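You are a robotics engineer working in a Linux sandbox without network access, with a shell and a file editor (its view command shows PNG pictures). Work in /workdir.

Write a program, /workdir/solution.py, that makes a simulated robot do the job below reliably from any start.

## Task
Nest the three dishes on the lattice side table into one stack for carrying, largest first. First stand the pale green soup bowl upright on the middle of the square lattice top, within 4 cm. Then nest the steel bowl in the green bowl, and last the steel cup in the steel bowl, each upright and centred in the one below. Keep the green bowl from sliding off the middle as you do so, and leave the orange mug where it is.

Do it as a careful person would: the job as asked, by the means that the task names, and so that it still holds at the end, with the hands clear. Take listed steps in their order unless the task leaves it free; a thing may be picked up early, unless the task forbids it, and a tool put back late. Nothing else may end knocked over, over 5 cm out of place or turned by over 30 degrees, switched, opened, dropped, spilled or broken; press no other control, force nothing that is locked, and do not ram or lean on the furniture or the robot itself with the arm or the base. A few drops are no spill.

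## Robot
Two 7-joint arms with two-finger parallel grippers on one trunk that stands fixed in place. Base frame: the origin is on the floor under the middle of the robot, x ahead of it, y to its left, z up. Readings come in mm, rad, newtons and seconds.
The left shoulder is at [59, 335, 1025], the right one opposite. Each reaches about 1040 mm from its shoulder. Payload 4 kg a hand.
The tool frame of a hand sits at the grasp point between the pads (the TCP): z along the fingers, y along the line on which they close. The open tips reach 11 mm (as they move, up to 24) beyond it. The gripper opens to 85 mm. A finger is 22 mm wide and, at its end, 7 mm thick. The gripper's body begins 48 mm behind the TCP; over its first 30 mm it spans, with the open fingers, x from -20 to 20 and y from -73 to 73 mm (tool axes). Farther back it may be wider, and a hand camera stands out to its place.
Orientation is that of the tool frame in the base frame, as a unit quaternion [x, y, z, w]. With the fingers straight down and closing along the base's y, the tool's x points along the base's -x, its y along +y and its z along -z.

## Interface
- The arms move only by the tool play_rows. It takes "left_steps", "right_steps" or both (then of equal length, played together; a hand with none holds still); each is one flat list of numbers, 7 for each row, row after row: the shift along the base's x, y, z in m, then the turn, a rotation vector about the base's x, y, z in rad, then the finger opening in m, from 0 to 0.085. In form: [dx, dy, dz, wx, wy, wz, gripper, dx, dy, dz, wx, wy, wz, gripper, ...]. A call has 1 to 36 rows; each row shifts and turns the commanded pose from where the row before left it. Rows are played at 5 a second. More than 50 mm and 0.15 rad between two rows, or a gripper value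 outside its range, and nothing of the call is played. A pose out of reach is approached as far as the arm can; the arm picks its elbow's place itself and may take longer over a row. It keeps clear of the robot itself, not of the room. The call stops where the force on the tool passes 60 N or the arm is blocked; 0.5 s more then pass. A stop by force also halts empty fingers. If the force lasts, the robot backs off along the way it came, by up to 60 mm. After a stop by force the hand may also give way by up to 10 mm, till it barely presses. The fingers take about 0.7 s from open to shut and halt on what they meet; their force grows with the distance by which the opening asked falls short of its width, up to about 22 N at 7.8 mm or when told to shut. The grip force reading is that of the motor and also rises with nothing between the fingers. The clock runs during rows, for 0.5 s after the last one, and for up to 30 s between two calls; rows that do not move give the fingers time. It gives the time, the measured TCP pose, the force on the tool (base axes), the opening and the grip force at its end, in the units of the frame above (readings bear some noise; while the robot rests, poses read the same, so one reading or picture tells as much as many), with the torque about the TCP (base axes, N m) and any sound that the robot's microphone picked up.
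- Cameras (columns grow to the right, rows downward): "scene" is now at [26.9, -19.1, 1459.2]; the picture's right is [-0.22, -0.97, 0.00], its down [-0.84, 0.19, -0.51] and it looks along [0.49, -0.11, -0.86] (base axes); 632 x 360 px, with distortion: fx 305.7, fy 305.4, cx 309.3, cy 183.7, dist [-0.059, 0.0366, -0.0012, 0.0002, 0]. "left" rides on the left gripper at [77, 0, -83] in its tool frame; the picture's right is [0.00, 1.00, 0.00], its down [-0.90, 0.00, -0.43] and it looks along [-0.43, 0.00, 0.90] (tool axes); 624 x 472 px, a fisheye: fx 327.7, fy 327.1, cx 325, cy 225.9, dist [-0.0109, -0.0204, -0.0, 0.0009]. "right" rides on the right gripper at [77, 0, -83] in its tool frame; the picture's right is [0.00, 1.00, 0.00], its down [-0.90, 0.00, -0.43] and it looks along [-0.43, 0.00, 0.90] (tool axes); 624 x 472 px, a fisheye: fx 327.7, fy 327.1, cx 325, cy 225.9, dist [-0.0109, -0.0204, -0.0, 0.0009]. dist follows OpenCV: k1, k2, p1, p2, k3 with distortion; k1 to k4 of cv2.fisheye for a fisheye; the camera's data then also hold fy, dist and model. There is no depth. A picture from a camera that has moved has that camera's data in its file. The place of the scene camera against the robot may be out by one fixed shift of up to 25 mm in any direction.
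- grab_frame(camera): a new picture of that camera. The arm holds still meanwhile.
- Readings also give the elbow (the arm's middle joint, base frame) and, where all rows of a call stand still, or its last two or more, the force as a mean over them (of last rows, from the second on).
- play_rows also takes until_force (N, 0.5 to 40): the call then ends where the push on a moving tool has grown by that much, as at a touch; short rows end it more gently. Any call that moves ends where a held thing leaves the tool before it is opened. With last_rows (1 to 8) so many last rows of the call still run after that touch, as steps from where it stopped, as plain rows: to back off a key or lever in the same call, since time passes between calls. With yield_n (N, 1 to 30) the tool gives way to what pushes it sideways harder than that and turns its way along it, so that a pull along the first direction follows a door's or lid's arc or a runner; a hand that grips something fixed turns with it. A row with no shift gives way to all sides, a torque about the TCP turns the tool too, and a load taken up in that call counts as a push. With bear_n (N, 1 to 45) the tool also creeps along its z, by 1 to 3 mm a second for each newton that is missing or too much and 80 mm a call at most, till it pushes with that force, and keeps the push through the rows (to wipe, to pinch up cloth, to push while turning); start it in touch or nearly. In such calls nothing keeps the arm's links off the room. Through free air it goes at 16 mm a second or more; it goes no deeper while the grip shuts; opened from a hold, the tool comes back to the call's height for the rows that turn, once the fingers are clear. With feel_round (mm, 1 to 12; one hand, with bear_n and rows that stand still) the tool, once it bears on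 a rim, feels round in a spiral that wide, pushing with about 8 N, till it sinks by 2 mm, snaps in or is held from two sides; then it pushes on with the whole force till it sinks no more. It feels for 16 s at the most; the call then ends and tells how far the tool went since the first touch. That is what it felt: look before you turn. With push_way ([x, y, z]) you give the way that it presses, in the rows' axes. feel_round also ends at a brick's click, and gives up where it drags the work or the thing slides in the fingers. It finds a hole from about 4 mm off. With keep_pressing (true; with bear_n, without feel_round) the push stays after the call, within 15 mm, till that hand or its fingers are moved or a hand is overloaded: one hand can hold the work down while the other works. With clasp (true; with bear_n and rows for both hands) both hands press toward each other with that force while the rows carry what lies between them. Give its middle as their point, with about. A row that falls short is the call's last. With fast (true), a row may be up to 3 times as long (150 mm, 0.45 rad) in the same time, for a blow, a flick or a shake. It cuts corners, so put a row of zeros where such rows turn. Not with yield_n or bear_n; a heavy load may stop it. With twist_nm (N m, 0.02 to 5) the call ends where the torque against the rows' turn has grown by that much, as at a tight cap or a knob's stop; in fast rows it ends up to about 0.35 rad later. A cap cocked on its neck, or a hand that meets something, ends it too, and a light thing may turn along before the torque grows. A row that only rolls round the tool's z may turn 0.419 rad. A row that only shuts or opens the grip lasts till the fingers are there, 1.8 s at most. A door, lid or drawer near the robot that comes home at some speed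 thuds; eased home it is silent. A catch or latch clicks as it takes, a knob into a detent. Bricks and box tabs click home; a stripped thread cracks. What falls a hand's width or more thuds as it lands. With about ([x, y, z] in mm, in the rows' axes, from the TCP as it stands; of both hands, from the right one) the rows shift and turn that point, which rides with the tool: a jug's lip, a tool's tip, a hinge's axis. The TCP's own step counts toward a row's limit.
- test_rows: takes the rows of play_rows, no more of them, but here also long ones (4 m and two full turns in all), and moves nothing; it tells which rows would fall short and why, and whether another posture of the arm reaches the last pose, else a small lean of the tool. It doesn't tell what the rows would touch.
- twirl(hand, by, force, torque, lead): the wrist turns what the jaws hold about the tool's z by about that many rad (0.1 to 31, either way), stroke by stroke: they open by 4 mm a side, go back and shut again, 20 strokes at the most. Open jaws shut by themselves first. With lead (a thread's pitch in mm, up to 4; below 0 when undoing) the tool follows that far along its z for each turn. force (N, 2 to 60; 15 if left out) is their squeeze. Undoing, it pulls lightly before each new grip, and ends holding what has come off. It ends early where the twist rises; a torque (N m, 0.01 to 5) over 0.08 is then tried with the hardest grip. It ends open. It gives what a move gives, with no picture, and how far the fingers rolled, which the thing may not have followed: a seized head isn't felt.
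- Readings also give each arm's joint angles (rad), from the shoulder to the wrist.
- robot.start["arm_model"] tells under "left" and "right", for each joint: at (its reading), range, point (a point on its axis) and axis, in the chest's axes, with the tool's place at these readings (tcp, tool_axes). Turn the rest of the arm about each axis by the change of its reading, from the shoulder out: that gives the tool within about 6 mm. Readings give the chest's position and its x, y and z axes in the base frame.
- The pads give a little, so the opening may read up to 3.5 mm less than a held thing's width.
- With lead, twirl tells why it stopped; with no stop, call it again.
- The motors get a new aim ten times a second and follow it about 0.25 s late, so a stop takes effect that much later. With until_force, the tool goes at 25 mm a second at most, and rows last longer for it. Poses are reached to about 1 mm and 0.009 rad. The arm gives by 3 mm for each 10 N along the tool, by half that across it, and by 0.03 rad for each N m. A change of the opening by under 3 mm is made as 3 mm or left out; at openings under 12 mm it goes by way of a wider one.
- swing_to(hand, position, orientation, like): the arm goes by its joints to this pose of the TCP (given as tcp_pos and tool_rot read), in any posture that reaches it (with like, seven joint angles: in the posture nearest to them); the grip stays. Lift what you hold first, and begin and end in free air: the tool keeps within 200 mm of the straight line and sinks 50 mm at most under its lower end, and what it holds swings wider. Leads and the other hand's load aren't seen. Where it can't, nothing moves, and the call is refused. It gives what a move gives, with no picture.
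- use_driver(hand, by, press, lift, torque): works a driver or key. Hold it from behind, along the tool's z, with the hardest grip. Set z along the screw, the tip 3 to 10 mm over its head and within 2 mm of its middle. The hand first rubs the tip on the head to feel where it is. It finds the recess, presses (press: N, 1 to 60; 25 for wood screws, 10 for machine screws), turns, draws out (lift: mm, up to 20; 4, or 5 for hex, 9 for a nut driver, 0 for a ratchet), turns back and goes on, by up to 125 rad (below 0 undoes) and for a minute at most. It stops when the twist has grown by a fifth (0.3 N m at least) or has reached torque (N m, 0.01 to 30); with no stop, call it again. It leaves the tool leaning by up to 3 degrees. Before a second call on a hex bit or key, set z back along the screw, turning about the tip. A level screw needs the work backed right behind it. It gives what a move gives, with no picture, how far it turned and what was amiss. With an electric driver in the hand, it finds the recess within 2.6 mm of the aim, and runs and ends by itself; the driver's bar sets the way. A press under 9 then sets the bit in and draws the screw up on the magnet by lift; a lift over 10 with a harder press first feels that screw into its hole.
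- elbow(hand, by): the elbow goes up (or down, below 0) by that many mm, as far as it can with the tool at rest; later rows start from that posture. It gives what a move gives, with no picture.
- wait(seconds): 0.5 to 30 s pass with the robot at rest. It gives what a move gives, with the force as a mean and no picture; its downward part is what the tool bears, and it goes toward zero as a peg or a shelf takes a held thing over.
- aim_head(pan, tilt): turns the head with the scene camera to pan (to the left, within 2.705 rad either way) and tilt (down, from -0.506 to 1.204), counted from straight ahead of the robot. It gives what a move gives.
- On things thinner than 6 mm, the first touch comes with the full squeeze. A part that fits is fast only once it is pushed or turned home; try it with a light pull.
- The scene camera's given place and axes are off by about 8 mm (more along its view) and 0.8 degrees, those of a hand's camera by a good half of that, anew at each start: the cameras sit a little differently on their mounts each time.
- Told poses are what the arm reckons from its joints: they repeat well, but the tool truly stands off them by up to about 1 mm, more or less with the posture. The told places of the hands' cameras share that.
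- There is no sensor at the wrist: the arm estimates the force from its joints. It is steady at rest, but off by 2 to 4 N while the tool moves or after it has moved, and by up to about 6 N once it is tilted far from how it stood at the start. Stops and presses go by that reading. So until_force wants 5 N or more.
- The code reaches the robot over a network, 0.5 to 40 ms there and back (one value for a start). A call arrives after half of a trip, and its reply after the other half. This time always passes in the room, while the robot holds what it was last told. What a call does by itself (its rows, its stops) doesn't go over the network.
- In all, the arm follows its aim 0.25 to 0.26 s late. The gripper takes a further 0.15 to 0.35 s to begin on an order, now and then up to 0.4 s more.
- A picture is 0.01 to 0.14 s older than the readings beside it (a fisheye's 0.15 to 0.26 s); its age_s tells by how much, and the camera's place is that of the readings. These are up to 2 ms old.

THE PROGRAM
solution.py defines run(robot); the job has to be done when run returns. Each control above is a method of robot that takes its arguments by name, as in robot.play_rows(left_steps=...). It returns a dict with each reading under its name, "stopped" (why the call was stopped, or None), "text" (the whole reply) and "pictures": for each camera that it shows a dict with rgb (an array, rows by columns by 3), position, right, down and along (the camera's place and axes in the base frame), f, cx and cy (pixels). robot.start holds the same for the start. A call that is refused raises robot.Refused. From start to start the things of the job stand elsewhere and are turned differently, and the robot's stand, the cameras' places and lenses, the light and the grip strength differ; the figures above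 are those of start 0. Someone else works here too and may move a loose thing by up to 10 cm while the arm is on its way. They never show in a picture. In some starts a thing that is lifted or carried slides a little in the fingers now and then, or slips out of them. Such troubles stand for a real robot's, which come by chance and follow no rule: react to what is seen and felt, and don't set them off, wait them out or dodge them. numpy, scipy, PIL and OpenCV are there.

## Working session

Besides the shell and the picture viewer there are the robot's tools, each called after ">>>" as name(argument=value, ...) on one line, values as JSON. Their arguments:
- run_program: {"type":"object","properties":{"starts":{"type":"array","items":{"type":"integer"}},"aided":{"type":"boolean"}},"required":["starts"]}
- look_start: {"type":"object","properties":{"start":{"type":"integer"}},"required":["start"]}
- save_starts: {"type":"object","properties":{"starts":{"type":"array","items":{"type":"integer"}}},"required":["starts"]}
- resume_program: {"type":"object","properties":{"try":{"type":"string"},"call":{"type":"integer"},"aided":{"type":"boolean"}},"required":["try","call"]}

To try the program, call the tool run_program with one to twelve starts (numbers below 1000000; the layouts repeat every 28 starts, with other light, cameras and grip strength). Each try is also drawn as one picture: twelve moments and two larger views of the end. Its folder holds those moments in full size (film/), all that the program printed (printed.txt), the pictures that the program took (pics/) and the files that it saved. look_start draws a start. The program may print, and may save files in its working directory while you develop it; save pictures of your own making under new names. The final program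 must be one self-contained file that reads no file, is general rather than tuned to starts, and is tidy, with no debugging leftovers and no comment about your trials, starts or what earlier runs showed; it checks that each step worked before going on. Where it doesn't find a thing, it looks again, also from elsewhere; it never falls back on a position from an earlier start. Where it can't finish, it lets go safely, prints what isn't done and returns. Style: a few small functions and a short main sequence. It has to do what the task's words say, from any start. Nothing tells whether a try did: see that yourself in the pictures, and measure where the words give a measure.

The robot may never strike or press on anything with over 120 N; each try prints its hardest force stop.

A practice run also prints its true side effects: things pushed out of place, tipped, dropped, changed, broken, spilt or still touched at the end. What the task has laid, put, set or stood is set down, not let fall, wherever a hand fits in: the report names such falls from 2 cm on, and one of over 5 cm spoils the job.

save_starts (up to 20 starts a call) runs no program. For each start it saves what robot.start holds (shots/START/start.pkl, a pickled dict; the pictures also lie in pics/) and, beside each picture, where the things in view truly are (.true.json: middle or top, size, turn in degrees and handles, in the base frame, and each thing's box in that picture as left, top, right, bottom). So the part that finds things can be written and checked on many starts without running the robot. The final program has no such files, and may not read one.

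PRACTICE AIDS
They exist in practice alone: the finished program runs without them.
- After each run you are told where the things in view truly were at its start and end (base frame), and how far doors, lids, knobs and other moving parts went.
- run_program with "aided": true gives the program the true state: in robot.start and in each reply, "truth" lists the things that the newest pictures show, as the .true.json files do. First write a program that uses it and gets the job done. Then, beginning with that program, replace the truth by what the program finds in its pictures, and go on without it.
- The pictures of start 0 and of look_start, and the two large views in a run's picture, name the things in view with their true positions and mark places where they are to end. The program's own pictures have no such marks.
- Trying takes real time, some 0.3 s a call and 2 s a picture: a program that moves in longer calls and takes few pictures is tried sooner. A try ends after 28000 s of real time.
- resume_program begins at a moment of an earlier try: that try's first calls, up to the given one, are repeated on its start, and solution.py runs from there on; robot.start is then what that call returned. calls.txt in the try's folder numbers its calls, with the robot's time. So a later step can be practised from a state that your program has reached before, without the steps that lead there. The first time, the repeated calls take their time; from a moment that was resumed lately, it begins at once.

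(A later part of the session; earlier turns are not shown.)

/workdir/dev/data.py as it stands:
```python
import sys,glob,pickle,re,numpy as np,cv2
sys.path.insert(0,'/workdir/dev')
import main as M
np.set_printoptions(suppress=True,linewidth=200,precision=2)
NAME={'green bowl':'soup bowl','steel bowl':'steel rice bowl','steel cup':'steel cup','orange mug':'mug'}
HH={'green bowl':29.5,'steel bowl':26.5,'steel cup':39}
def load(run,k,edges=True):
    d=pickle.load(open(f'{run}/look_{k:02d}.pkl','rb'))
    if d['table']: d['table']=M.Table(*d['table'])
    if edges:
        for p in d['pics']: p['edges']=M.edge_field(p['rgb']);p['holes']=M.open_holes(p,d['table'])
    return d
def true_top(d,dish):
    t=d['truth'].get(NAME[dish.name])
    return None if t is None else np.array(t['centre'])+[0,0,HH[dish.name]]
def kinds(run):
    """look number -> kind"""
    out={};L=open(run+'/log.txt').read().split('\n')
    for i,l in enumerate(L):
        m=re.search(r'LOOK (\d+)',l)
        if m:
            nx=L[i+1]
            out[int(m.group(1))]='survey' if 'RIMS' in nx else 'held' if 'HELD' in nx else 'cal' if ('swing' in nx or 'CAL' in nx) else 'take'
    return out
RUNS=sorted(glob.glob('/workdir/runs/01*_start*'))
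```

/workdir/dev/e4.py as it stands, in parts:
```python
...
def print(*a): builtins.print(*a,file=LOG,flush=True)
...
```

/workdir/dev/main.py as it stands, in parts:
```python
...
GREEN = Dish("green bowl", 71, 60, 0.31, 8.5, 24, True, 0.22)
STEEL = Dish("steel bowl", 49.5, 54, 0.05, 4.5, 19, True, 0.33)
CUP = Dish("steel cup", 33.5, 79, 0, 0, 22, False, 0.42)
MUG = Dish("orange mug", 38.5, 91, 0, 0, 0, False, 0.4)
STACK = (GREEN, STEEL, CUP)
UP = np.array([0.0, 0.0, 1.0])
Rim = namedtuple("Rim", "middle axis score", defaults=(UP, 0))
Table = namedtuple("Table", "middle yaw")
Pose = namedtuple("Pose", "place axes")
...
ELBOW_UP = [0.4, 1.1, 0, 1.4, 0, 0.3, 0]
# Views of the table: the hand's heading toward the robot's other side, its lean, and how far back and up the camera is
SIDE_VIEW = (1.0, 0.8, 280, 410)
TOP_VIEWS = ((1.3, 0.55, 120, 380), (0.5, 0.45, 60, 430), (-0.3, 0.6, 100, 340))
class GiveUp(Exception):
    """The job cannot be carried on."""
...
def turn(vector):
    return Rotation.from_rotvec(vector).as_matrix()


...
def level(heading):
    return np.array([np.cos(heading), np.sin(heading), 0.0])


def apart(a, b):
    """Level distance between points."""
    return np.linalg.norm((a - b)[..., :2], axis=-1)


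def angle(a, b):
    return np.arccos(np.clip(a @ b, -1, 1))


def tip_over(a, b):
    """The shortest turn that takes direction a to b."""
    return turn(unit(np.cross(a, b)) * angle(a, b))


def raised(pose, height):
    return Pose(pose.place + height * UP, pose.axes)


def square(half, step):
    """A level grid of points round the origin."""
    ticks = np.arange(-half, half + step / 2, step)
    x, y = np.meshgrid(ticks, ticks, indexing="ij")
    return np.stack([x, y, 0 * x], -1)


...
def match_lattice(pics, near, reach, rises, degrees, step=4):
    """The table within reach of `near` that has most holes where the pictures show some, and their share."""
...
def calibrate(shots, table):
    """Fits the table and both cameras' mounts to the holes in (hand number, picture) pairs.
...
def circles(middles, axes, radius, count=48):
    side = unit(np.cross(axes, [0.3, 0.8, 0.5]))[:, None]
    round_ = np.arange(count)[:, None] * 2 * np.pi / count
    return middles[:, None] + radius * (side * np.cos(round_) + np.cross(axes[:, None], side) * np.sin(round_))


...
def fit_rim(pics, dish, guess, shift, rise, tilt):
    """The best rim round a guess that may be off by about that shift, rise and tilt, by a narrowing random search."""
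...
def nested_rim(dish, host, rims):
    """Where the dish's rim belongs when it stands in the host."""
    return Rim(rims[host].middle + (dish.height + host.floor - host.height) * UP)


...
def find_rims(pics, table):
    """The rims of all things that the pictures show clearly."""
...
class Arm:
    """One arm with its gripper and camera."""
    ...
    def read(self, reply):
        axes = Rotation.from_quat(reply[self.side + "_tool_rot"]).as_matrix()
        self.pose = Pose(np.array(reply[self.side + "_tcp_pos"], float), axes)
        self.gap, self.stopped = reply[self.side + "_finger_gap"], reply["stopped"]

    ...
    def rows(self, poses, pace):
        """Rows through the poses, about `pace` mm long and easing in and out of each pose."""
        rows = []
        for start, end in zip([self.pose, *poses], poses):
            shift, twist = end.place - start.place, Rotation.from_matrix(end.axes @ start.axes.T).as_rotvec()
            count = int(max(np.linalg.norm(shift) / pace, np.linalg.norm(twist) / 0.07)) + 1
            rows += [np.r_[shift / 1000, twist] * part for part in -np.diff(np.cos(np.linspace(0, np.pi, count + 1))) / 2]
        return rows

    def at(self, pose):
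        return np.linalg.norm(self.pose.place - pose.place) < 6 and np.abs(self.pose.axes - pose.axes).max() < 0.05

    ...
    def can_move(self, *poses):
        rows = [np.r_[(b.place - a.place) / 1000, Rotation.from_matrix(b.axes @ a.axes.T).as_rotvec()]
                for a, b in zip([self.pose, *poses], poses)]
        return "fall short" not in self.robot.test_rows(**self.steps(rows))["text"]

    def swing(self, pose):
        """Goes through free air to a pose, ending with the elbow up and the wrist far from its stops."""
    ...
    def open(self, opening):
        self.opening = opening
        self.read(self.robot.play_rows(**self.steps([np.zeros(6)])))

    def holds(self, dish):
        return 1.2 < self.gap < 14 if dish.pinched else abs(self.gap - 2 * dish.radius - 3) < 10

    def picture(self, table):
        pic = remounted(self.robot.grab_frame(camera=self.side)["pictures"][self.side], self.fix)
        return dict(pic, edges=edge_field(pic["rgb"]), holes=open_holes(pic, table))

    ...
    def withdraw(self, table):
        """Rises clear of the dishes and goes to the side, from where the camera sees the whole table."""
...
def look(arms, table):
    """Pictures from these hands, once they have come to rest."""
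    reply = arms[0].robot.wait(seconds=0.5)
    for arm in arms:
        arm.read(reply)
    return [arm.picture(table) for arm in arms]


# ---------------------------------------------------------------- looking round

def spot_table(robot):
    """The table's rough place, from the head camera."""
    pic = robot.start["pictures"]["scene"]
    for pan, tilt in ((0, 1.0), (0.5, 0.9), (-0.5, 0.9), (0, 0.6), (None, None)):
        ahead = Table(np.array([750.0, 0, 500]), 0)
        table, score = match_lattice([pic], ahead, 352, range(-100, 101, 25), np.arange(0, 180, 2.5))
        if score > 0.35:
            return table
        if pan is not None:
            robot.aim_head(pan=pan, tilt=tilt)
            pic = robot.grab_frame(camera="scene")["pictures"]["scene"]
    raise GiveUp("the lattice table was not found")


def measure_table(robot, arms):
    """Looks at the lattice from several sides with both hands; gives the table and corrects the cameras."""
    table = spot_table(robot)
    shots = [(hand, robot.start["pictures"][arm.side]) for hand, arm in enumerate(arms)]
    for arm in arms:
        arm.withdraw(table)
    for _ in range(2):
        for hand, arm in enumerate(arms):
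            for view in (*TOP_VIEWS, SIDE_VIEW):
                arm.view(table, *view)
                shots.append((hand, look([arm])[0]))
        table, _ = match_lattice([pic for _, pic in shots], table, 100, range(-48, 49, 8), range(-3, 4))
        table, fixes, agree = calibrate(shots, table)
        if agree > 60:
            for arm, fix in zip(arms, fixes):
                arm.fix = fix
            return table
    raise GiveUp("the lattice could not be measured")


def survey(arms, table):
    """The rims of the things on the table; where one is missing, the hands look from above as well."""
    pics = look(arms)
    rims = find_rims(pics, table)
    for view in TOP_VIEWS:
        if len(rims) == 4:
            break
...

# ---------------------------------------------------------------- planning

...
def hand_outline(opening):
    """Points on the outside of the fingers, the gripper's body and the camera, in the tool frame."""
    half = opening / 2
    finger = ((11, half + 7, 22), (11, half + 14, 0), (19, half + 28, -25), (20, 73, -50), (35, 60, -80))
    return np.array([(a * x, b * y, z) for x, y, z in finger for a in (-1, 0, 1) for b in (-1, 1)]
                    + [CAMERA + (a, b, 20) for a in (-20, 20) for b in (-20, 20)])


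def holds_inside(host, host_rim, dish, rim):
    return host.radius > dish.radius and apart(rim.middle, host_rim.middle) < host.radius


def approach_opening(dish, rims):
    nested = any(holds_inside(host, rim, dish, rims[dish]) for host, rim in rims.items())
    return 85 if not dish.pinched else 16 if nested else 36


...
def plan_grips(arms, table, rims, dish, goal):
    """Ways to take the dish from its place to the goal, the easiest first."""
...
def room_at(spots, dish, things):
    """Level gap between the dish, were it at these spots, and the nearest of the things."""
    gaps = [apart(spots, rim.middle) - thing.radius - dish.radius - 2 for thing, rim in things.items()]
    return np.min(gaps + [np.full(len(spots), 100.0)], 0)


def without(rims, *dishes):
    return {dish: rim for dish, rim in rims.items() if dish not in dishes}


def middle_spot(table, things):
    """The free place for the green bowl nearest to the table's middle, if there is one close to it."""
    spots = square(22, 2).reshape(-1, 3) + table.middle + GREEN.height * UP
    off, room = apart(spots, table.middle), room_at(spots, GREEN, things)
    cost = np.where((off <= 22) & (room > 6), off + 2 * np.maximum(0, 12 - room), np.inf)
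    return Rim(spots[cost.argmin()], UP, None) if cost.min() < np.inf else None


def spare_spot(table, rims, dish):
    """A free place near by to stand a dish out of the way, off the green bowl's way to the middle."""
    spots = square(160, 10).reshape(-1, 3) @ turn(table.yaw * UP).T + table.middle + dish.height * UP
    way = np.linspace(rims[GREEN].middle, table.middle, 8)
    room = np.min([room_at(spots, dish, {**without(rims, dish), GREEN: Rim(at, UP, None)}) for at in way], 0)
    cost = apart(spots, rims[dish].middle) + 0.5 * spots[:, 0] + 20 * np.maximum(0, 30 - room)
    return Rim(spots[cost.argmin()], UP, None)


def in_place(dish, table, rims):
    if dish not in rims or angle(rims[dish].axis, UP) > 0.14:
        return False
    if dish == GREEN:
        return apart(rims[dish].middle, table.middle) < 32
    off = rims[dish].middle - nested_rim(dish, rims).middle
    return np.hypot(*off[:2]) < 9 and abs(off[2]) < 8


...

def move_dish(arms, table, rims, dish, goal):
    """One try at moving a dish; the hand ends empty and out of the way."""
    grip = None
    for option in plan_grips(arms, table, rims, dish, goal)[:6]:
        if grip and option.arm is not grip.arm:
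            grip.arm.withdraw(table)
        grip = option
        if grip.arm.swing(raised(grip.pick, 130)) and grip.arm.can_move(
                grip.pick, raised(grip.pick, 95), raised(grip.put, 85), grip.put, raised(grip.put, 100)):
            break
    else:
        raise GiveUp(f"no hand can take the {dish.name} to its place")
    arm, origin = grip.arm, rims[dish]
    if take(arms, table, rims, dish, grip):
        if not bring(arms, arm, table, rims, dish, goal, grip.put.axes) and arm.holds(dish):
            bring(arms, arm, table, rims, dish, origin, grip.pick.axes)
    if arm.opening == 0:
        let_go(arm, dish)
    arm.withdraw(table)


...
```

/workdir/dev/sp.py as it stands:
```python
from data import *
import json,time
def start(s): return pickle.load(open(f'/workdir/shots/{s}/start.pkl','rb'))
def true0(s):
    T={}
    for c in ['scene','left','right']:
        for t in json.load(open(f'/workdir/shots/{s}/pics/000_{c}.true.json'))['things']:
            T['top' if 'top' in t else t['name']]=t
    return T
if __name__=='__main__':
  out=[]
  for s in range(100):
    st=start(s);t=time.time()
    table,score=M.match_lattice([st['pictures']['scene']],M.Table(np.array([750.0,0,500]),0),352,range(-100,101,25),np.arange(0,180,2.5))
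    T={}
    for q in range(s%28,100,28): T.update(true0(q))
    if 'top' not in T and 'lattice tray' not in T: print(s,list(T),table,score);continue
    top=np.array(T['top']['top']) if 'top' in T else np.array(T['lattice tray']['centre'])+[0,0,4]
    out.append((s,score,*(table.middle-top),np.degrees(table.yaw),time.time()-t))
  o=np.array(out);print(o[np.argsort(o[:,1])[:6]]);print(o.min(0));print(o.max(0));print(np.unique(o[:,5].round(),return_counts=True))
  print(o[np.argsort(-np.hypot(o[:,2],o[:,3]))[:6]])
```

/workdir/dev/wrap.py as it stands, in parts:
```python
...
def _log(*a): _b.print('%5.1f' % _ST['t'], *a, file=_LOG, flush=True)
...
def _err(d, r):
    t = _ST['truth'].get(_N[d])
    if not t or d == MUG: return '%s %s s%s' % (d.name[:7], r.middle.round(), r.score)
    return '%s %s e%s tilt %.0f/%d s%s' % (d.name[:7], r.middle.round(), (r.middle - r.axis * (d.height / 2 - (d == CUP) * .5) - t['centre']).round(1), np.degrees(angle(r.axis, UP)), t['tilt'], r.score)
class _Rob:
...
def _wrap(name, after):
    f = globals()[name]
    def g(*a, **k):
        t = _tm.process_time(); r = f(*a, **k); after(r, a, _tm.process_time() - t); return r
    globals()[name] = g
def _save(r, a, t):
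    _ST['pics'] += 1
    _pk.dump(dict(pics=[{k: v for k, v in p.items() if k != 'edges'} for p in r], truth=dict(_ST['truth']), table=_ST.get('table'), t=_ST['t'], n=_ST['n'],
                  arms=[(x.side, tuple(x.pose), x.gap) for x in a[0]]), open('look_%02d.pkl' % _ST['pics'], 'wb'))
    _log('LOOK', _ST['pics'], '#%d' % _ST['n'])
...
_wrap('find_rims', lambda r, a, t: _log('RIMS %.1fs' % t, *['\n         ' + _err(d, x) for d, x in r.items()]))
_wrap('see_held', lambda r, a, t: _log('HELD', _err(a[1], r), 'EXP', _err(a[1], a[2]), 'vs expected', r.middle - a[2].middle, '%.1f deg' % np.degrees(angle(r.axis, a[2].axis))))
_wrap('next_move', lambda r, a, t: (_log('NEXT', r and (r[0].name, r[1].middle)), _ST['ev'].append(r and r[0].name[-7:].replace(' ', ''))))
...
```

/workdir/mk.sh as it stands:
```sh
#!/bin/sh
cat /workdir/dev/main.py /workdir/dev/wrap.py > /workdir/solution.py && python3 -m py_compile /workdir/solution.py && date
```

```bash
cd /workdir; python3 - <<'EOF'
s=open('dev/main.py').read()
def between(a,b,new):
    global s
    i=s.index(a);j=s.index(b,i) if b else len(s)
    s=s[:i]+new+s[j:]
def rep(a,b):
    global s
    assert s.count(a)==1,(a,s.count(a));s=s.replace(a,b)

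rep('''def square(half''','''def step_between(start, end):
    """The shift and the rotation vector that lead from one pose to another."""
    return end.place - start.place, Rotation.from_matrix(end.axes @ start.axes.T).as_rotvec()


def square(half''')
rep('''            shift, twist = end.place - start.place, Rotation.from_matrix(end.axes @ start.axes.T).as_rotvec()
''','''            shift, twist = step_between(start, end)
''')
rep('''        rows = [np.r_[(b.place - a.place) / 1000, Rotation.from_matrix(b.axes @ a.axes.T).as_rotvec()]
                for a, b in zip([self.pose, *poses], poses)]
''','''        rows = [np.r_[shift / 1000, twist] for shift, twist in map(step_between, [self.pose, *poses], poses)]
''')
between('def spot_table(','# ---------------------------------------------------------------- planning','''def spot_table(robot):
    """The table's rough place, from the head camera; the head turns till it shows."""
    for pan, tilt in HEAD_VIEWS:
        robot.aim_head(pan=pan, tilt=tilt)
        robot.wait(seconds=0.5)
        pic = robot.grab_frame(camera="scene")["pictures"]["scene"]
        table, score = match_lattice([pic], WITHIN_REACH, 352, range(-100, 101, 25), np.arange(0, 180, 2.5))
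        if score > 0.35:
            return table
    raise GiveUp("the lattice table was not found")


def measure_table(robot, arms):
    """Looks at the lattice from several sides with both hands; gives the table and corrects the cameras."""
    table = spot_table(robot)
    shots = [(hand, robot.start["pictures"][arm.side]) for hand, arm in enumerate(arms)]
    for arm in arms:
        arm.withdraw(table)
    for _ in range(2):
        for hand, arm in enumerate(arms):
            shots += [(hand, pic) for pic in look_from(arm, table, (*TOP_VIEWS, SIDE_VIEW))]
        table, fixes, agree = calibrate(shots, table)
        if agree > 60:
            for arm, fix in zip(arms, fixes):
                arm.fix = fix
            return table
    raise GiveUp("the lattice could not be measured")


def survey(arms, table):
    """The rims of the things on the table; while one is missing, the hands look from above as well."""
    pics = look(arms, table)
    rims = find_rims(pics, table)
    for view in TOP_VIEWS:
        if len(rims) == 4:
            break
        for arm in arms:
            pics += look_from(arm, table, [view])
            arm.withdraw(table)
        rims = find_rims(pics, table)
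    return rims


''')
rep('''    return [arm.picture(table) for arm in arms]
''','''    return [arm.picture(table) for arm in arms]


def look_from(arm, table, views):
    pics = []
    for view in views:
        arm.view(table, *view)
        pics += look([arm], table)
    return pics
''')
rep('''# Views of the table''','''WITHIN_REACH = Table(np.array([750.0, 0, 500]), 0)  # middle of the space searched for the table
HEAD_VIEWS = ((0, 1.0), (-0.4, 1.0), (0.4, 1.0), (0, 0.7), (0, 1.2))
# Views of the table''')
rep("return Rim(spots[cost.argmin()], UP, None) if","return Rim(spots[cost.argmin()]) if")
rep("Rim(at, UP, None)","Rim(at)");rep("return Rim(spots[cost.argmin()], UP, None)\n","return Rim(spots[cost.argmin()])\n")
between('def in_place(','def move_dish(','''def stacked_rim(dish, rims):
    return nested_rim(dish, STACK[STACK.index(dish) - 1], rims)


def in_place(dish, table, rims):
    if dish not in rims or angle(rims[dish].axis, UP) > 0.17:
        return False
    if dish == GREEN:
        return apart(rims[dish].middle, table.middle) < 32
    off = rims[dish].middle - stacked_rim(dish, rims).middle
    return np.hypot(*off[:2]) < 7 and abs(off[2]) < 8


def next_move(table, rims):
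    """The dish to move now and where to; None once the stack stands."""
    due = next((dish for dish in STACK if not in_place(dish, table, rims)), None)
    if due is None:
        return None
    if due not in rims:
        raise GiveUp(f"the {due.name} was not found standing on the table")
    others = [dish for dish in STACK[::-1] if dish in rims and dish != due]
    hosts = (due, GREEN) if due == STEEL else (due,)
    blockers = [dish for dish in others if any(holds_inside(host, rims[host], dish, rims[dish]) for host in hosts)]
    goal = middle_spot(table, without(rims, GREEN)) if due == GREEN else stacked_rim(due, rims)
    if goal is None and not blockers:
        if middle_spot(table, without(rims, *STACK)) is None:
            raise GiveUp("the middle of the table is not free")
        blockers = sorted(others, key=lambda dish: apart(rims[dish].middle, table.middle) - dish.radius)
    return (blockers[0], spare_spot(table, rims, blockers[0])) if blockers else (due, goal)


def lift_needed(arm, dish, rims, end):
    """How far the way to the end pose must be raised for hand and held dish to pass over the other things."""
    rim, start = rims[dish], arm.pose
    foot = circles(rim.middle[None] - dish.height * rim.axis, rim.axis[None], dish.radius)[0]
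    body = np.vstack([hand_outline(arm.gap) @ start.axes.T, foot - start.place])
    shift, twist = step_between(start, end)
    swept = np.vstack([start.place + part * shift + body @ turn(part * twist).T for part in np.linspace(0, 1, 40)])
    dips = [at.middle[2] - swept[apart(swept, at.middle) < thing.radius + 6, 2] for thing, at in without(rims, dish).items()]
    return np.hstack([0, *dips]).max() + 20


# ---------------------------------------------------------------- handling

def take(arms, table, rims, dish, grip):
    """Comes down on the dish in two stages, looking after each whether it is still there, and shuts the fingers."""
    arm, pick = grip.arm, grip.pick
    arm.open(approach_opening(dish, rims))
    for height in (60, 0):
        if not arm.move(raised(pick, height + 35), raised(pick, height), pace=5, until_force=8):
            return False
        rim = fit_rim(look(arms, table), dish, rims[dish], 3, 1, 0)
        if rim.score < dish.clear or apart(rim.middle, rims[dish].middle) > 7:
            return False
        pick, rims[dish] = Pose(pick.place + rim.middle - rims[dish].middle, pick.axes), rim
    arm.open(0)
    return arm.holds(dish)


def carried(rim, before, after):
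    """The rim after the tool that holds it has gone from one pose to another."""
    change = after.axes @ before.axes.T
    return Rim(after.place + change @ (rim.middle - before.place), change @ rim.axis)


def pose_for(arm, rim, goal, axes):
    """The tool pose, turned about as in `axes`, that brings the held rim to the goal."""
    held = carried(rim, arm.pose, Pose(np.zeros(3), axes))
    mend = tip_over(held.axis, goal.axis)
    return Pose(goal.middle - mend @ held.middle, mend @ axes)


def bring(arms, arm, table, rims, dish, goal, axes):
    """Carries the held dish to the goal and lowers it till it stands; rims[dish] follows it all the way.

    Over the goal it looks how the dish has slid in the fingers and whether the green bowl is still there."""
    def go(*poses, **how):
        before = arm.pose
        arrived = arm.move(*poses, **how)
        rims[dish] = carried(rims[dish], before, arm.pose)
        return arrived and arm.holds(dish)

    put = pose_for(arm, rims[dish], goal, axes)
    lift = lift_needed(arm, dish, rims, put)
    if not go(raised(arm.pose, lift), raised(put, lift), pace=14):
        return False
    pics = look(arms, table)
    rims[dish] = fit_rim(pics, dish, rims[dish], 3, 4, 0)
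    if holds_inside(GREEN, rims[GREEN], dish, goal) and fit_rim(pics, GREEN, rims[GREEN], 3, 1, 0).score < 0.1:
        return False
    put = pose_for(arm, rims[dish], goal, axes)
    if go(raised(put, lift), raised(put, 12), pace=5, until_force=10):
        go(raised(put, -2), pace=2, until_force=6)
    return arm.holds(dish) and rims[dish].middle[2] < goal.middle[2] + 12


def let_go(arm, dish):
    """Opens just as far as the room round the dish allows, and draws the fingers out."""
    arm.open({GREEN: 28, STEEL: 14, CUP: 85}[dish])
    arm.move(raised(arm.pose, 45), pace=8)


''')
between('def move_dish(',None,'''def approach(arms, table, rims, dish, goal):
    """Brings a hand over the dish, by the easiest grip with which the arm can also reach the goal."""
    grips = plan_grips(arms, table, rims, dish, goal)[:6]
    for grip, following in zip(grips, [*grips[1:], None]):
        if grip.arm.swing(raised(grip.pick, 130)) and grip.arm.can_move(
                grip.pick, raised(grip.pick, 95), raised(grip.put, 85), grip.put, raised(grip.put, 100)):
            return grip
        if following is None or following.arm is not grip.arm:
            grip.arm.withdraw(table)
    raise GiveUp(f"no hand can take the {dish.name} to its place")


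def move_dish(arms, table, rims, dish, goal):
    """One try at moving a dish. If it cannot be set down there it goes back; the hand ends empty and clear."""
    grip = approach(arms, table, rims, dish, goal)
    arm, origin = grip.arm, rims[dish]
    if take(arms, table, rims, dish, grip):
        for place, axes in ((goal, grip.put.axes), (origin, grip.pick.axes)):
            if bring(arms, arm, table, rims, dish, place, axes) or not arm.holds(dish):
                break
        else:
            arm.move(raised(arm.pose, table.middle[2] + dish.height - rims[dish].middle[2]), pace=3, until_force=6)
    if arm.opening == 0:
        let_go(arm, dish)
    arm.withdraw(table)


def run(robot):
    arms = [Arm(robot, "left"), Arm(robot, "right")]
    try:
        table = measure_table(robot, arms)
        for _ in range(14):
            rims = survey(arms, table)
            move = next_move(table, rims)
            if move is None:
                print("The three dishes stand nested on the middle of the table.")
                return
            move_dish(arms, table, rims, *move)
        raise GiveUp("the dishes did not stay in place")
    except GiveUp as reason:
        print(f"The stack is not finished: {reason}.")
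''')
open('dev/main.py','w').write(s)
w=open('dev/wrap.py').read()
i=w.index("_wrap('see_held'");j=w.index('\n',i)
w=w[:i]+"_wrap('fit_rim', lambda r, a, t: a[3:5] == (3, 4) and _log('HELD', _err(a[1], r), 'EXP', _err(a[1], a[2])))\n_wrap('lift_needed', lambda r, a, t: _log('LIFT', r))\n_wrap('match_lattice', lambda r, a, t: a[2] == 352 and _log('SPOT', r))"+w[j:]
w=w.replace("s%s' % (d.name[:7], r.middle.round(), r.score)","s%.2f' % (d.name[:7], r.middle.round(), r.score)").replace("tilt %.0f/%d s%s'","tilt %.0f/%d s%.2f'").replace("(d.height / 2 - (d == CUP) * .5)","(d.height / 2 - .5)")
w=w.replace("if k != 'edges'","if k not in ('edges', 'holes')")
open('dev/wrap.py','w').write(w)
EOF
cd dev; cat > r6.py <<'EOF'
from data import *
from sp import start,true0
import time
for run in RUNS+['/workdir/runs/009_start12','/workdir/runs/009_start4']:
    s=int(run.split('start')[1]);st=start(s)
    table,score=M.match_lattice([st['pictures']['scene']],M.WITHIN_REACH,352,range(-100,101,25),np.arange(0,180,2.5))
    shots=[(0,st['pictures']['left']),(1,st['pictures']['right'])]+[((k-1)//4,load(run,k,False)['pics'][0]) for k in range(1,9)]
    t=time.time();T,fix,agree=M.calibrate(shots,table)
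    d=load(run,9,False);tr=np.array(d['truth']['lattice tray']['centre'])+[0,0,4] if 'lattice tray' in d['truth'] else 0
    print(s,T.middle-tr,T.middle-d['table'].middle,agree,'%.1fs'%(time.time()-t))
EOF
python3 r6.py
```

```text
14 [-0.6   1.19 -1.1 ] [-0. -0. -0.] 309.0 3.9s
15 [-0.46  0.72  1.87] [ 0.   -0.   -0.01] 188.0 3.5s
16 [ 0.15 -1.08 -1.78] [ 0.01 -0.   -0.  ] 281.0 3.8s
17 [ 0.95  0.45 -1.51] [ 0.01  0.   -0.03] 238.0 3.9s
18 [-0.49  0.44  0.21] [ 0.03 -0.01 -0.1 ] 249.0 3.9s
19 [-2.34  0.09  0.45] [-0.01 -0.   -0.01] 308.0 3.4s
20 [-0.54  0.29 -1.32] [-0.    0.01 -0.  ] 239.0 3.4s
21 [-0.61 -0.07 -0.98] [ 0.   -0.   -0.01] 335.0 3.5s
22 [ 1.16 -0.04 -0.67] [-0.02  0.    0.04] 301.0 3.5s
23 [ 0.11  0.07 -2.25] [-0.   -0.    0.02] 254.0 3.4s
25 [-0.14  0.81 -1.15] [ 0.01 -0.   -0.01] 293.0 3.5s
8 [ 0.33  0.83 -1.42] [ 0.   -0.   -0.01] 235.0 3.6s
12 [-0.15 -0.38  0.2 ] [ 0.01 -0.   -0.02] 241.0 3.5s
4 [ 0.2   1.04 -1.17] [ 0.01 -0.   -0.  ] 316.0 3.9s
```

```bash
cd /workdir; python3 - <<'EOF'
s=open('dev/main.py').read()
i=s.index('def spot_table(');j=s.index('        table, score = match_lattice([pic], WITHIN')
s=s[:i]+'''def head_pictures(robot):
    yield robot.start["pictures"]["scene"]
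    for pan, tilt in HEAD_VIEWS:
        robot.aim_head(pan=pan, tilt=tilt)
        robot.wait(seconds=0.5)
        yield robot.grab_frame(camera="scene")["pictures"]["scene"]


def spot_table(robot):
    """The table's rough place, from the head camera; the head turns till it shows."""
    for pic in head_pictures(robot):
'''+s[j:]
open('dev/main.py','w').write(s)
EOF
./mk.sh; rm -rf runs/00[1-6]_* 
```

```text
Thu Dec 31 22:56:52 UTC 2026
```

>>> run_program(starts=[12,26,27,87,84,73,30,32,33,34,35,37], aided=true)

```text
start 12: the program ran to its end; ended at 178 s after 106 calls; force stops 0; side effects: none; picture: runs/014_start12/film.png
truly, at the start (base frame, mm): soup bowl middle [666.0, -24.0, 526.0], turned 48.0 degrees; lattice tray top [704.0, 46.0, 495.0], turned -135.0 degrees; steel rice bowl middle [490.0, 49.0, 523.0], turned 149.0 degrees; steel cup middle [777.0, 135.0, 535.0], turned 76.0 degrees; lattice tray middle [704.0, 46.0, 491.0], turned -133.0 degrees
truly, at the end (base frame, mm): soup bowl middle [701.0, 40.0, 526.0], turned 22.0 degrees; lattice tray top [704.0, 46.0, 495.0], turned -135.0 degrees; steel rice bowl middle [701.0, 40.0, 531.0], turned 119.0 degrees; steel cup middle [702.0, 40.0, 548.0], turned 13.0 degrees; lattice tray middle [704.0, 46.0, 491.0], turned -133.0 degrees
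The three dishes stand nested on the middle of the table.
enbowl elbowl eelcup None

start 26: the program ran to its end; ended at 174 s after 106 calls; force stops 0; side effects: none; picture: runs/014_start26/film.png
truly, at the start (base frame, mm): soup bowl middle [771.0, -155.0, 526.0], turned -38.0 degrees; lattice tray top [704.0, -25.0, 495.0], turned -135.0 degrees; steel rice bowl middle [605.0, 90.0, 523.0], turned 171.0 degrees; steel cup middle [813.0, 62.0, 535.0], turned -145.0 degrees; lattice tray middle [704.0, -25.0, 491.0], turned -133.0 degrees
truly, at the end (base frame, mm): soup bowl middle [706.0, -23.0, 526.0], turned -15.0 degrees; lattice tray top [704.0, -25.0, 495.0], turned -135.0 degrees; steel rice bowl middle [706.0, -23.0, 531.0], turned 167.0 degrees; steel cup middle [706.0, -24.0, 548.0], turned -168.0 degrees; lattice tray middle [704.0, -25.0, 491.0], turned -133.0 degrees
The three dishes stand nested on the middle of the table.
enbowl elbowl eelcup None

start 27: the program ran to its end; ended at 174 s after 106 calls; force stops 0; side effects: none; picture: runs/014_start27/film.png
truly, at the start (base frame, mm): soup bowl middle [672.0, -192.0, 526.0], turned 8.0 degrees; lattice tray top [704.0, -25.0, 495.0], turned -135.0 degrees; steel rice bowl middle [593.0, 59.0, 523.0], turned 133.0 degrees; steel cup middle [675.0, 204.0, 535.0], turned -30.0 degrees; lattice tray middle [704.0, -25.0, 491.0], turned -133.0 degrees
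truly, at the end (base frame, mm): soup bowl middle [702.0, -26.0, 526.0], turned 5.0 degrees; steel rice bowl middle [702.0, -26.0, 531.0], turned 103.0 degrees; steel cup middle [703.0, -25.0, 548.0], turned -49.0 degrees; lattice tray middle [704.0, -25.0, 491.0], turned -133.0 degrees
The three dishes stand nested on the middle of the table.
enbowl elbowl eelcup None

start 87: the program ran to its end; ended at 179 s after 106 calls; force stops 0; side effects: none; picture: runs/014_start87/film.png
truly, at the start (base frame, mm): soup bowl middle [742.0, -177.0, 526.0], turned -16.0 degrees; lattice tray top [668.0, 11.0, 495.0], turned -135.0 degrees; steel rice bowl middle [549.0, -124.0, 523.0], turned 141.0 degrees; steel cup middle [753.0, 154.0, 535.0], turned 98.0 degrees; lattice tray middle [668.0, 11.0, 491.0], turned -133.0 degrees
truly, at the end (base frame, mm): soup bowl middle [666.0, 14.0, 526.0], turned -4.0 degrees; steel rice bowl middle [667.0, 15.0, 531.0], turned 168.0 degrees; steel cup middle [666.0, 15.0, 548.0], turned 85.0 degrees; lattice tray middle [668.0, 11.0, 491.0], turned -133.0 degrees
The three dishes stand nested on the middle of the table.
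enbowl elbowl eelcup None

start 84: the program ran to its end; ended at 172 s after 106 calls; force stops 0; side effects: none; picture: runs/014_start84/film.png
truly, at the start (base frame, mm): soup bowl middle [800.0, -54.0, 526.0], turned -105.0 degrees; lattice tray top [739.0, 81.0, 495.0], turned -135.0 degrees; steel rice bowl middle [573.0, -18.0, 523.0], turned -76.0 degrees; steel cup middle [663.0, 136.0, 535.0], turned 145.0 degrees
truly, at the end (base frame, mm): soup bowl middle [759.0, 64.0, 526.0], turned -103.0 degrees; lattice tray top [739.0, 81.0, 495.0], turned -135.0 degrees; steel rice bowl middle [759.0, 64.0, 531.0], turned -90.0 degrees; steel cup middle [759.0, 64.0, 548.0], turned 144.0 degrees; lattice tray middle [739.0, 81.0, 491.0], turned -133.0 degrees
The three dishes stand nested on the middle of the table.
enbowl elbowl eelcup None

start 73: the program ran to its end; ended at 230 s after 144 calls; force stops 0; side effects: none; picture: runs/014_start73/film.png
truly, at the start (base frame, mm): soup bowl middle [751.0, -195.0, 526.0], turned 75.0 degrees; lattice tray top [774.0, -25.0, 495.0], turned -135.0 degrees; steel rice bowl middle [712.0, 60.0, 523.0], turned -130.0 degrees; steel cup middle [862.0, 45.0, 535.0], turned 153.0 degrees
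truly, at the end (base frame, mm): soup bowl middle [769.0, -29.0, 526.0], turned 60.0 degrees; steel rice bowl middle [770.0, -29.0, 531.0], turned -119.0 degrees; steel cup middle [768.0, -28.0, 548.0], turned 130.0 degrees; lattice tray middle [774.0, -25.0, 491.0], turned -133.0 degrees
The three dishes stand nested on the middle of the table.
elbowl enbowl elbowl eelcup NOTAKE eelcup None

start 30: the program ran to its end; ended at 175 s after 106 calls; force stops 0; side effects: none; picture: runs/014_start30/film.png
truly, at the start (base frame, mm): soup bowl middle [887.0, -154.0, 526.0], turned 37.0 degrees; lattice tray top [810.0, 11.0, 495.0], turned -135.0 degrees; steel rice bowl middle [602.0, -15.0, 523.0], turned -144.0 degrees; steel cup middle [852.0, 154.0, 535.0], turned -106.0 degrees
truly, at the end (base frame, mm): soup bowl middle [806.0, 14.0, 526.0], turned 38.0 degrees; steel rice bowl middle [806.0, 15.0, 531.0], turned -143.0 degrees; steel cup middle [806.0, 15.0, 548.0], turned -154.0 degrees; lattice tray middle [810.0, 11.0, 491.0], turned -133.0 degrees
The three dishes stand nested on the middle of the table.
enbowl elbowl eelcup None

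start 32: the program ran to its end; ended at 211 s after 127 calls; force stops 0; side effects: none; picture: runs/014_start32/film.png
truly, at the start (base frame, mm): soup bowl middle [769.0, -154.0, 526.0], turned 55.0 degrees; lattice tray top [739.0, 81.0, 495.0], turned -135.0 degrees; steel rice bowl middle [639.0, 222.0, 523.0], turned -125.0 degrees; steel cup middle [803.0, 222.0, 535.0], turned -83.0 degrees
truly, at the end (base frame, mm): soup bowl middle [736.0, 80.0, 526.0], turned 53.0 degrees; steel rice bowl middle [736.0, 80.0, 531.0], turned -174.0 degrees; steel cup middle [737.0, 79.0, 548.0], turned -96.0 degrees; lattice tray middle [739.0, 81.0, 491.0], turned -133.0 degrees
The three dishes stand nested on the middle of the table.
enbowl elbowl stop@68:nd): the held thing left the tool;  NOBRING elbowl eelcup None

start 33: the program ran to its end; ended at 183 s after 106 calls; force stops 0; side effects: none; picture: runs/014_start33/film.png
truly, at the start (base frame, mm): soup bowl middle [680.0, -95.0, 526.0], turned 112.0 degrees; lattice tray top [739.0, 81.0, 495.0], turned -135.0 degrees; steel rice bowl middle [585.0, 93.0, 523.0], turned 111.0 degrees; steel cup middle [717.0, 247.0, 535.0], turned 147.0 degrees
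truly, at the end (base frame, mm): soup bowl middle [737.0, 79.0, 526.0], turned 79.0 degrees; steel rice bowl middle [737.0, 79.0, 531.0], turned 73.0 degrees; steel cup middle [738.0, 79.0, 548.0], turned 136.0 degrees; lattice tray middle [739.0, 81.0, 491.0], turned -133.0 degrees
The three dishes stand nested on the middle of the table.
enbowl elbowl eelcup None

start 34: the program ran to its end; ended at 205 s after 125 calls; force stops 0; side effects: none; picture: runs/014_start34/film.png
truly, at the start (base frame, mm): soup bowl middle [836.0, -119.0, 526.0], turned 147.0 degrees; lattice tray top [774.0, 46.0, 495.0], turned -135.0 degrees; steel rice bowl middle [563.0, 51.0, 523.0], turned -148.0 degrees; steel cup middle [847.0, 243.0, 535.0], turned 22.0 degrees
truly, at the end (base frame, mm): soup bowl middle [774.0, 42.0, 526.0], turned 157.0 degrees; steel rice bowl middle [774.0, 42.0, 531.0], turned -158.0 degrees; steel cup middle [776.0, 43.0, 548.0], turned 21.0 degrees; lattice tray middle [774.0, 46.0, 491.0], turned -133.0 degrees
The three dishes stand nested on the middle of the table.
enbowl elbowl eelcup stop@94:nd): the held thing left the tool;  NOBRING eelcup None

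start 35: the program ran to its end; ended at 209 s after 132 calls; force stops 0; side effects: none; picture: runs/014_start35/film.png
truly, at the start (base frame, mm): soup bowl middle [742.0, -100.0, 526.0], turned 36.0 degrees; lattice tray top [739.0, 11.0, 495.0], turned -135.0 degrees; steel rice bowl middle [651.0, 67.0, 523.0], turned 152.0 degrees; steel cup middle [707.0, 201.0, 535.0], turned 164.0 degrees; lattice tray middle [739.0, 11.0, 491.0], turned -133.0 degrees
truly, at the end (base frame, mm): soup bowl middle [739.0, 5.0, 526.0], turned 39.0 degrees; lattice tray top [739.0, 11.0, 495.0], turned -135.0 degrees; steel rice bowl middle [740.0, 5.0, 531.0], turned 120.0 degrees; steel cup middle [740.0, 3.0, 548.0], turned 157.0 degrees; lattice tray middle [739.0, 11.0, 491.0], turned -133.0 degrees
The three dishes stand nested on the middle of the table.
elbowl enbowl elbowl eelcup None

start 37: the program ran to its end; ended at 173 s after 106 calls; force stops 0; side effects: none; picture: runs/014_start37/film.png
truly, at the start (base frame, mm): soup bowl middle [768.0, -52.0, 526.0], turned 54.0 degrees; lattice tray top [739.0, 11.0, 495.0], turned -135.0 degrees; steel rice bowl middle [576.0, 21.0, 523.0], turned -131.0 degrees; steel cup middle [700.0, 235.0, 535.0], turned -178.0 degrees; lattice tray middle [739.0, 11.0, 491.0], turned -133.0 degrees
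truly, at the end (base frame, mm): soup bowl middle [737.0, 7.0, 526.0], turned 63.0 degrees; steel rice bowl middle [737.0, 7.0, 531.0], turned -160.0 degrees; steel cup middle [736.0, 9.0, 548.0], turned 170.0 degrees; lattice tray middle [739.0, 11.0, 491.0], turned -133.0 degrees
The three dishes stand nested on the middle of the table.
enbowl elbowl eelcup None
```

```bash
cd /workdir; for d in runs/01*_start*; do grep -H -B3 "left the tool" $d/log.txt | grep -E "left the tool|play_rows" | sed 's/q \[[^]]*\]//; s/log.txt//' | cut -c1-150; done; echo; grep -h LIFT runs/014*/log.txt | awk '{printf "%d ", $3}'; echo; grep -h HELD runs/014*/log.txt | sed -E 's/.*HELD (.{7}) \[[^]]*\] (e\[[^]]*\]) tilt ([0-9/]*) (s[0-9.]*) EXP .{7} \[[^]]*\] (e\[[^]]*\]).*/\1 \2 \3 \4 exp \5/' | paste - - - | cut -c1-220; cat runs/014_start73/printed.txt
```

```text
runs/010_start19/-119.0   #70 play_rows right [538.9, 29.7, 556.8] gap 3.2 F [-1.0, -2.1, 0.2]  
runs/010_start19/:120.8   #71 play_rows right [542.5, 30.4, 633.5] gap 0.0 F [-1.1, -1.7, 0.2]  stopped in row 8 (right hand): the held thing left the
runs/010_start21/-113.3   #70 play_rows right [460.0, 10.6, 554.1] gap 4.0 F [0.3, 0.2, 1.2]  
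runs/010_start21/:114.7   #71 play_rows right [459.9, 11.0, 628.6] gap 0.0 F [-0.4, 0.4, -0.4]  stopped in row 6 (right hand): the held thing left the
runs/014_start32/-120.5   #67 play_rows left [627.4, 172.0, 554.0] gap 2.9 F [-0.2, 1.2, 0.8]  
runs/014_start32/:121.9   #68 play_rows left [627.6, 171.5, 625.8] gap 0.0 F [1.2, -0.3, -1.6]  stopped in row 6 (left hand): the held thing left the 
runs/014_start34/-156.9   #93 play_rows left [842.7, 243.1, 569.3] gap 68.4 F [0.3, -0.1, 0.0]  
runs/014_start34/:158.6   #94 play_rows left [841.9, 242.8, 643.5] gap 56.9 F [-1.0, -1.7, -4.2]  stopped in row 7 (left hand): the held thing left th

20 76 78 20 77 77 20 78 74 20 76 76 20 77 77 76 20 77 75 20 76 74 74 20 20 77 75 20 77 74 20 20 77 76 20 76 78 20 77 75 
green b e[1.  1.9 1.1] 0/0 s0.36 exp e[1.1 0.1 1.1]	steel b e[-0.2 -0.1 -1. ] 0/1 s0.57 exp e[-1.   3.8 -0.5]	steel c e[ 0.2 -0.7 -0. ] 0/0 s0.73 exp e[ 0.3 -0.9 -0.1]
green b e[-0.2  1.6 -0.3] 0/0 s0.52 exp e[-0.7  1.4 -0. ]	steel b e[ 0.3 -0.3  0.6] 0/2 s0.73 exp e[ 2.  -4.   1.4]	steel c e[0.9 0.8 1.6] 0/0 s0.67 exp e[ 0.6 -0.2  0.9]
green b e[-0.2  2.1 -1.3] 0/1 s0.53 exp e[-2.5  1.4 -1.9]	steel b e[-1.5 -1.7  0.8] 0/3 s0.54 exp e[ 1.  -1.4  1.6]	steel c e[-0.3 -0.3  0.7] 0/1 s0.80 exp e[ 0.  -0.6  0.4]
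green b e[ 0.2  0.5 -0.9] 0/1 s0.44 exp e[-0.4 -0.3 -1.1]	steel b e[ 0.4  0.5 -1.8] 0/1 s0.54 exp e[-0.3 -3.3 -1. ]	steel c e[0.7 1.4 0.4] 0/0 s0.75 exp e[0.9 1.  0.4]
green b e[ 0.7  1.5 -0.9] 0/1 s0.54 exp e[ 0.6  2.  -0.9]	steel b e[-0.5 -1.  -1.8] 0/1 s0.53 exp e[ 0.4  2.6 -1.4]	steel c e[-0.9 -1.1  0.6] 0/0 s0.76 exp e[-0.8 -1.   0.4]
green b e[ 0.6  2.7 -0.8] 0/1 s0.46 exp e[2.8 1.3 0.2]	steel b e[ 0.8  2.1 -1. ] 0/2 s0.50 exp e[0.4 4.  0.3]	steel c e[-1.1  0.7  1.1] 0/0 s0.82 exp e[-1.   0.5  0.8]
green b e[ 0.5  1.7 -0.3] 0/1 s0.52 exp e[-1.6  2.3 -1.5]	steel b e[ 0.1  0.1 -1.7] 0/2 s0.52 exp e[ 2.   0.4 -0.6]	steel c e[-0.5  0.3  0.2] 0/1 s0.66 exp e[ 0.2 -0.7 -0.4]
steel b e[-1.6 -0.1 -1.7] 0/1 s0.46 exp e[-1.4  1.9  0. ]	green b e[-1.   1.5 -1. ] 0/1 s0.49 exp e[ 1.3  4.2 -1.3]	steel b e[-0.8  0.2 -2.3] 0/0 s0.57 exp e[-0.5  3.2 -2.2]
steel c e[-0.7  0.1 -1.4] 0/0 s0.79 exp e[-0.5  0.2 -2.2]	green b e[ 0.2  1.5 -1.7] 0/0 s0.47 exp e[-0.5  2.3 -2. ]	steel b e[-0.8 -0.9 -0.8] 0/0 s0.59 exp e[-0.5  2.3 -1.5]
steel c e[ 0.3 -0.1 -0.3] 0/0 s0.77 exp e[ 0.8 -0.4 -0.7]	steel b e[0.3 1.3 0.1] 0/2 s0.54 exp e[-1.2  2.2  0.7]	green b e[ 1.2  1.6 -0.1] 0/1 s0.55 exp e[-1.8  2.6  0.8]
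steel b e[-1.3 -0.1  2. ] 0/2 s0.52 exp e[-0.8  0.9  4.7]	steel c e[-0.  -0.1  1.5] 0/0 s0.75 exp e[-0.4 -0.3  1.1]	green b e[-0.2  1.3  0.4] 0/0 s0.54 exp e[ 1.4  0.5 -0.7]
steel b e[-1.2  0.1  0.1] 0/0 s0.66 exp e[-1.2  1.1 -1.5]	steel c e[-0.5  0.7 -1.3] 0/0 s0.75 exp e[-0.5  0.5 -1.8]	green b e[ 1.7 -1.7 -2. ] 0/0 s0.32 exp e[ 1.7 -1.7 -2. ]
steel b e[ 0.4 -1.5 -3.2] 0/1 s0.45 exp e[ 0.4 -3.2 -2.1]	steel c e[ 1.2 -0.5 -0.5] 0/0 s0.81 exp e[ 0.5 -0.5 -1.1]	
The three dishes stand nested on the middle of the table.
elbowl enbowl elbowl eelcup NOTAKE eelcup None
```

View /workdir/runs/014_start73/film.png

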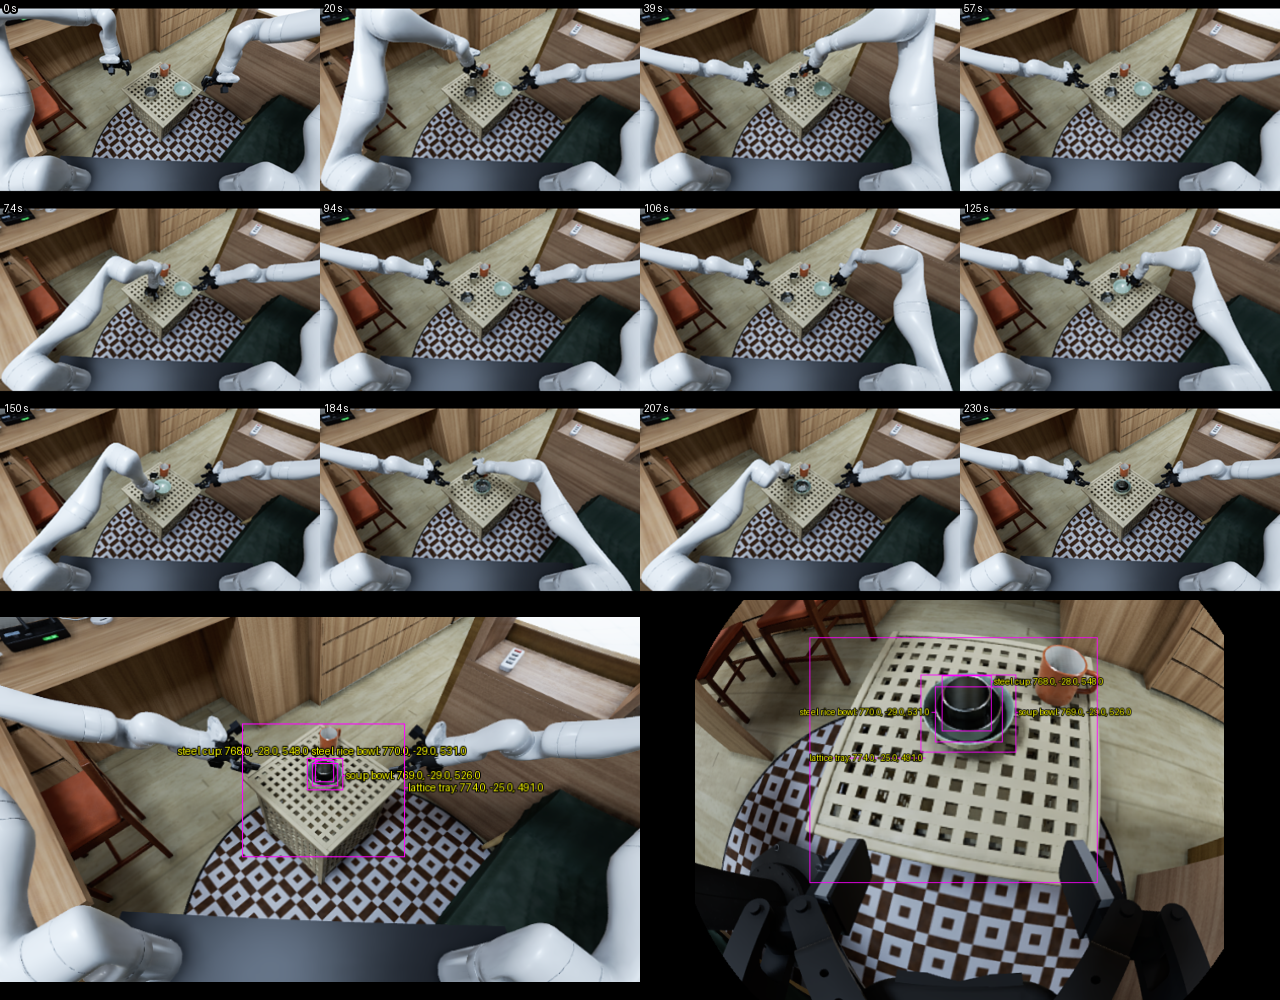

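```bash
cd /workdir/dev; cat > pl.py <<'EOF'
from data import *
from main import *
from sp import start,true0
import sys
class R: pass
def layout(s):
    T={}
    for q in range(s%28,100,28): T.update(true0(q))
    top=np.array(T['top']['top']) if 'top' in T else np.array(T['lattice tray']['centre'])+[0,0,4]
    table=Table(top,np.radians(47))
    rims={d:Rim(np.r_[T[NAME[d.name]]['centre'][:2],495+d.height]) for d in STACK}
    rims[MUG]=Rim(top+[183,-20,91])
    return table,rims
r=R();r.start=dict(start(0),stopped=None);arms=[Arm(r,'left'),Arm(r,'right')]
def simulate(table,rims,rng,when,who):
    seq=[];worst=0
    for step in range(14):
        if step==when:
            grp=[who]+[d for d in STACK if holds_inside(who,rims[who],d,rims[d])]
            if not any(holds_inside(h,rims[h],who,rims[who]) for h in STACK):
              for _ in range(100):
                off=level(rng.uniform(0,7))*rng.uniform(30,100);p=rims[who].middle+off
                loc=(p-table.middle)@turn(table.yaw*UP)
                if room_at(p[None],who,without(rims,*grp))[0]>3 and np.all(np.abs(loc[:2])<np.array([230,220])-who.radius*0.8):
                    for d in grp: rims[d]=Rim(rims[d].middle+off)
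                    break
        try: m=next_move(table,rims)
        except GiveUp as e: return seq,str(e),worst
        if m is None: return seq,'ok',worst
        g=plan_grips(arms,table,rims,*m)
        seq.append(m[0].name[0]+m[0].name[6])
        if not g: return seq,'nogrip %s at %s table %s'%(m[0].name,(rims[m[0]].middle-table.middle).round()[:2],table.middle.round()[:2]),worst
        worst=max(worst,g[0].cost);rims[m[0]]=m[1]
    return seq,'loop',worst
if __name__=='__main__':
  from collections import Counter
  rng=np.random.default_rng(int(sys.argv[1]));C=Counter()
  for n in range(int(sys.argv[2])):
    s=n%28;table,rims=layout(s)
    who,when=[(CUP,2),(CUP,2),(STEEL,1),(GREEN,0),(GREEN,2),(CUP,0),(GREEN,1)][rng.integers(7)]
    seq,res,worst=simulate(table,rims,rng,when,who)
    C[res[:6],len(seq)]+=1
    if res!='ok' or len(seq)>8: print(s,who.name,when,seq,res,round(worst,1))
  print(sorted(C.items()))
EOF
(python3 pl.py 0 196 > pl0.txt &  python3 pl.py 1 196 > pl1.txt; wait); cat pl0.txt pl1.txt
```

```text
17 steel cup 2 ['sb', 'gb', 'sb', 'sc'] nogrip steel cup at [162.  65.] table [774. -25.] 0.8
8 steel cup 2 ['gb', 'sb', 'sc'] nogrip steel cup at [138.  46.] table [774. -25.] 0.9
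[(('nogrip', 3), 1), (('nogrip', 4), 1), (('ok', 3), 120), (('ok', 4), 44), (('ok', 5), 3), (('ok', 6), 27)]
8 steel cup 0 ['gb', 'sb', 'sc'] nogrip steel cup at [169. 116.] table [774. -25.] 0.9
8 steel cup 0 ['gb', 'sb', 'sc'] nogrip steel cup at [182.  89.] table [774. -25.] 0.9
[(('nogrip', 3), 2), (('ok', 3), 129), (('ok', 4), 39), (('ok', 5), 4), (('ok', 6), 22)]
```

```bash
cd /workdir/dev; cat kin.py | head -30; python3 - <<'EOF'
from sp import *
m=start(0)['arm_model']['left'];P=np.array(m['point']);print(P,np.array(m['range']),m['tcp'],np.array(m['axis']));print(np.linalg.norm(np.diff(P,axis=0),axis=1))
EOF
```

```text
import numpy as np,pickle
from scipy.spatial.transform import Rotation as Rot
st=pickle.load(open('/workdir/shots/0/start.pkl','rb'))
def fk(m,q):
    R=np.eye(3);t=np.zeros(3);pts=[];axs=[]
    for p,a,d in zip(m['point'],m['axis'],np.array(q)-m['at']):
        p=np.array(p);a=np.array(a)
        pts.append(R@p+t);axs.append(R@a)
        r=Rot.from_rotvec(a/np.linalg.norm(a)*d).as_matrix()
        t=R@(p-r@p)+t;R=R@r
    return R@m['tcp']+t+[0,0,1025],R@np.array(m['tool_axes']).T,np.array(pts)+[0,0,1025],np.array(axs)
if __name__=='__main__':
    for h in ['left','right']:
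        m=st['arm_model'][h]
        p,R,pts,ax=fk(m,np.zeros(7))
        print(h,p.round(1),R.round(2),pts.round(1),ax.round(2),sep='\n')
[[  60.   330.  -128.4]
 [  58.9  335.3    0. ]
 [ 219.9  374.4  129.9]
 [ 380.   402.6  263.6]
 [ 520.6  269.1  186.9]
 [ 593.   203.5  145.9]
 [ 593.   203.2  -21.5]] [[-3.05  3.05]
 [-2.2   2.2 ]
 [-3.05  3.05]
 [ 0.03  2.53]
 [-3.05  3.05]
 [-2.04  2.04]
 [-3.05  3.05]] [593.0, 203.1, -163.6] [[ 0.    0.   -1.  ]
 [-0.2   0.98  0.  ]
 [ 0.77  0.16  0.62]
 [ 0.33  0.73 -0.59]
 [ 0.68 -0.62 -0.39]
 [ 0.67  0.74 -0.  ]
 [ 0.   -0.   -1.  ]]
[128.51 210.53 210.48 208.5  105.95 167.4 ]
```

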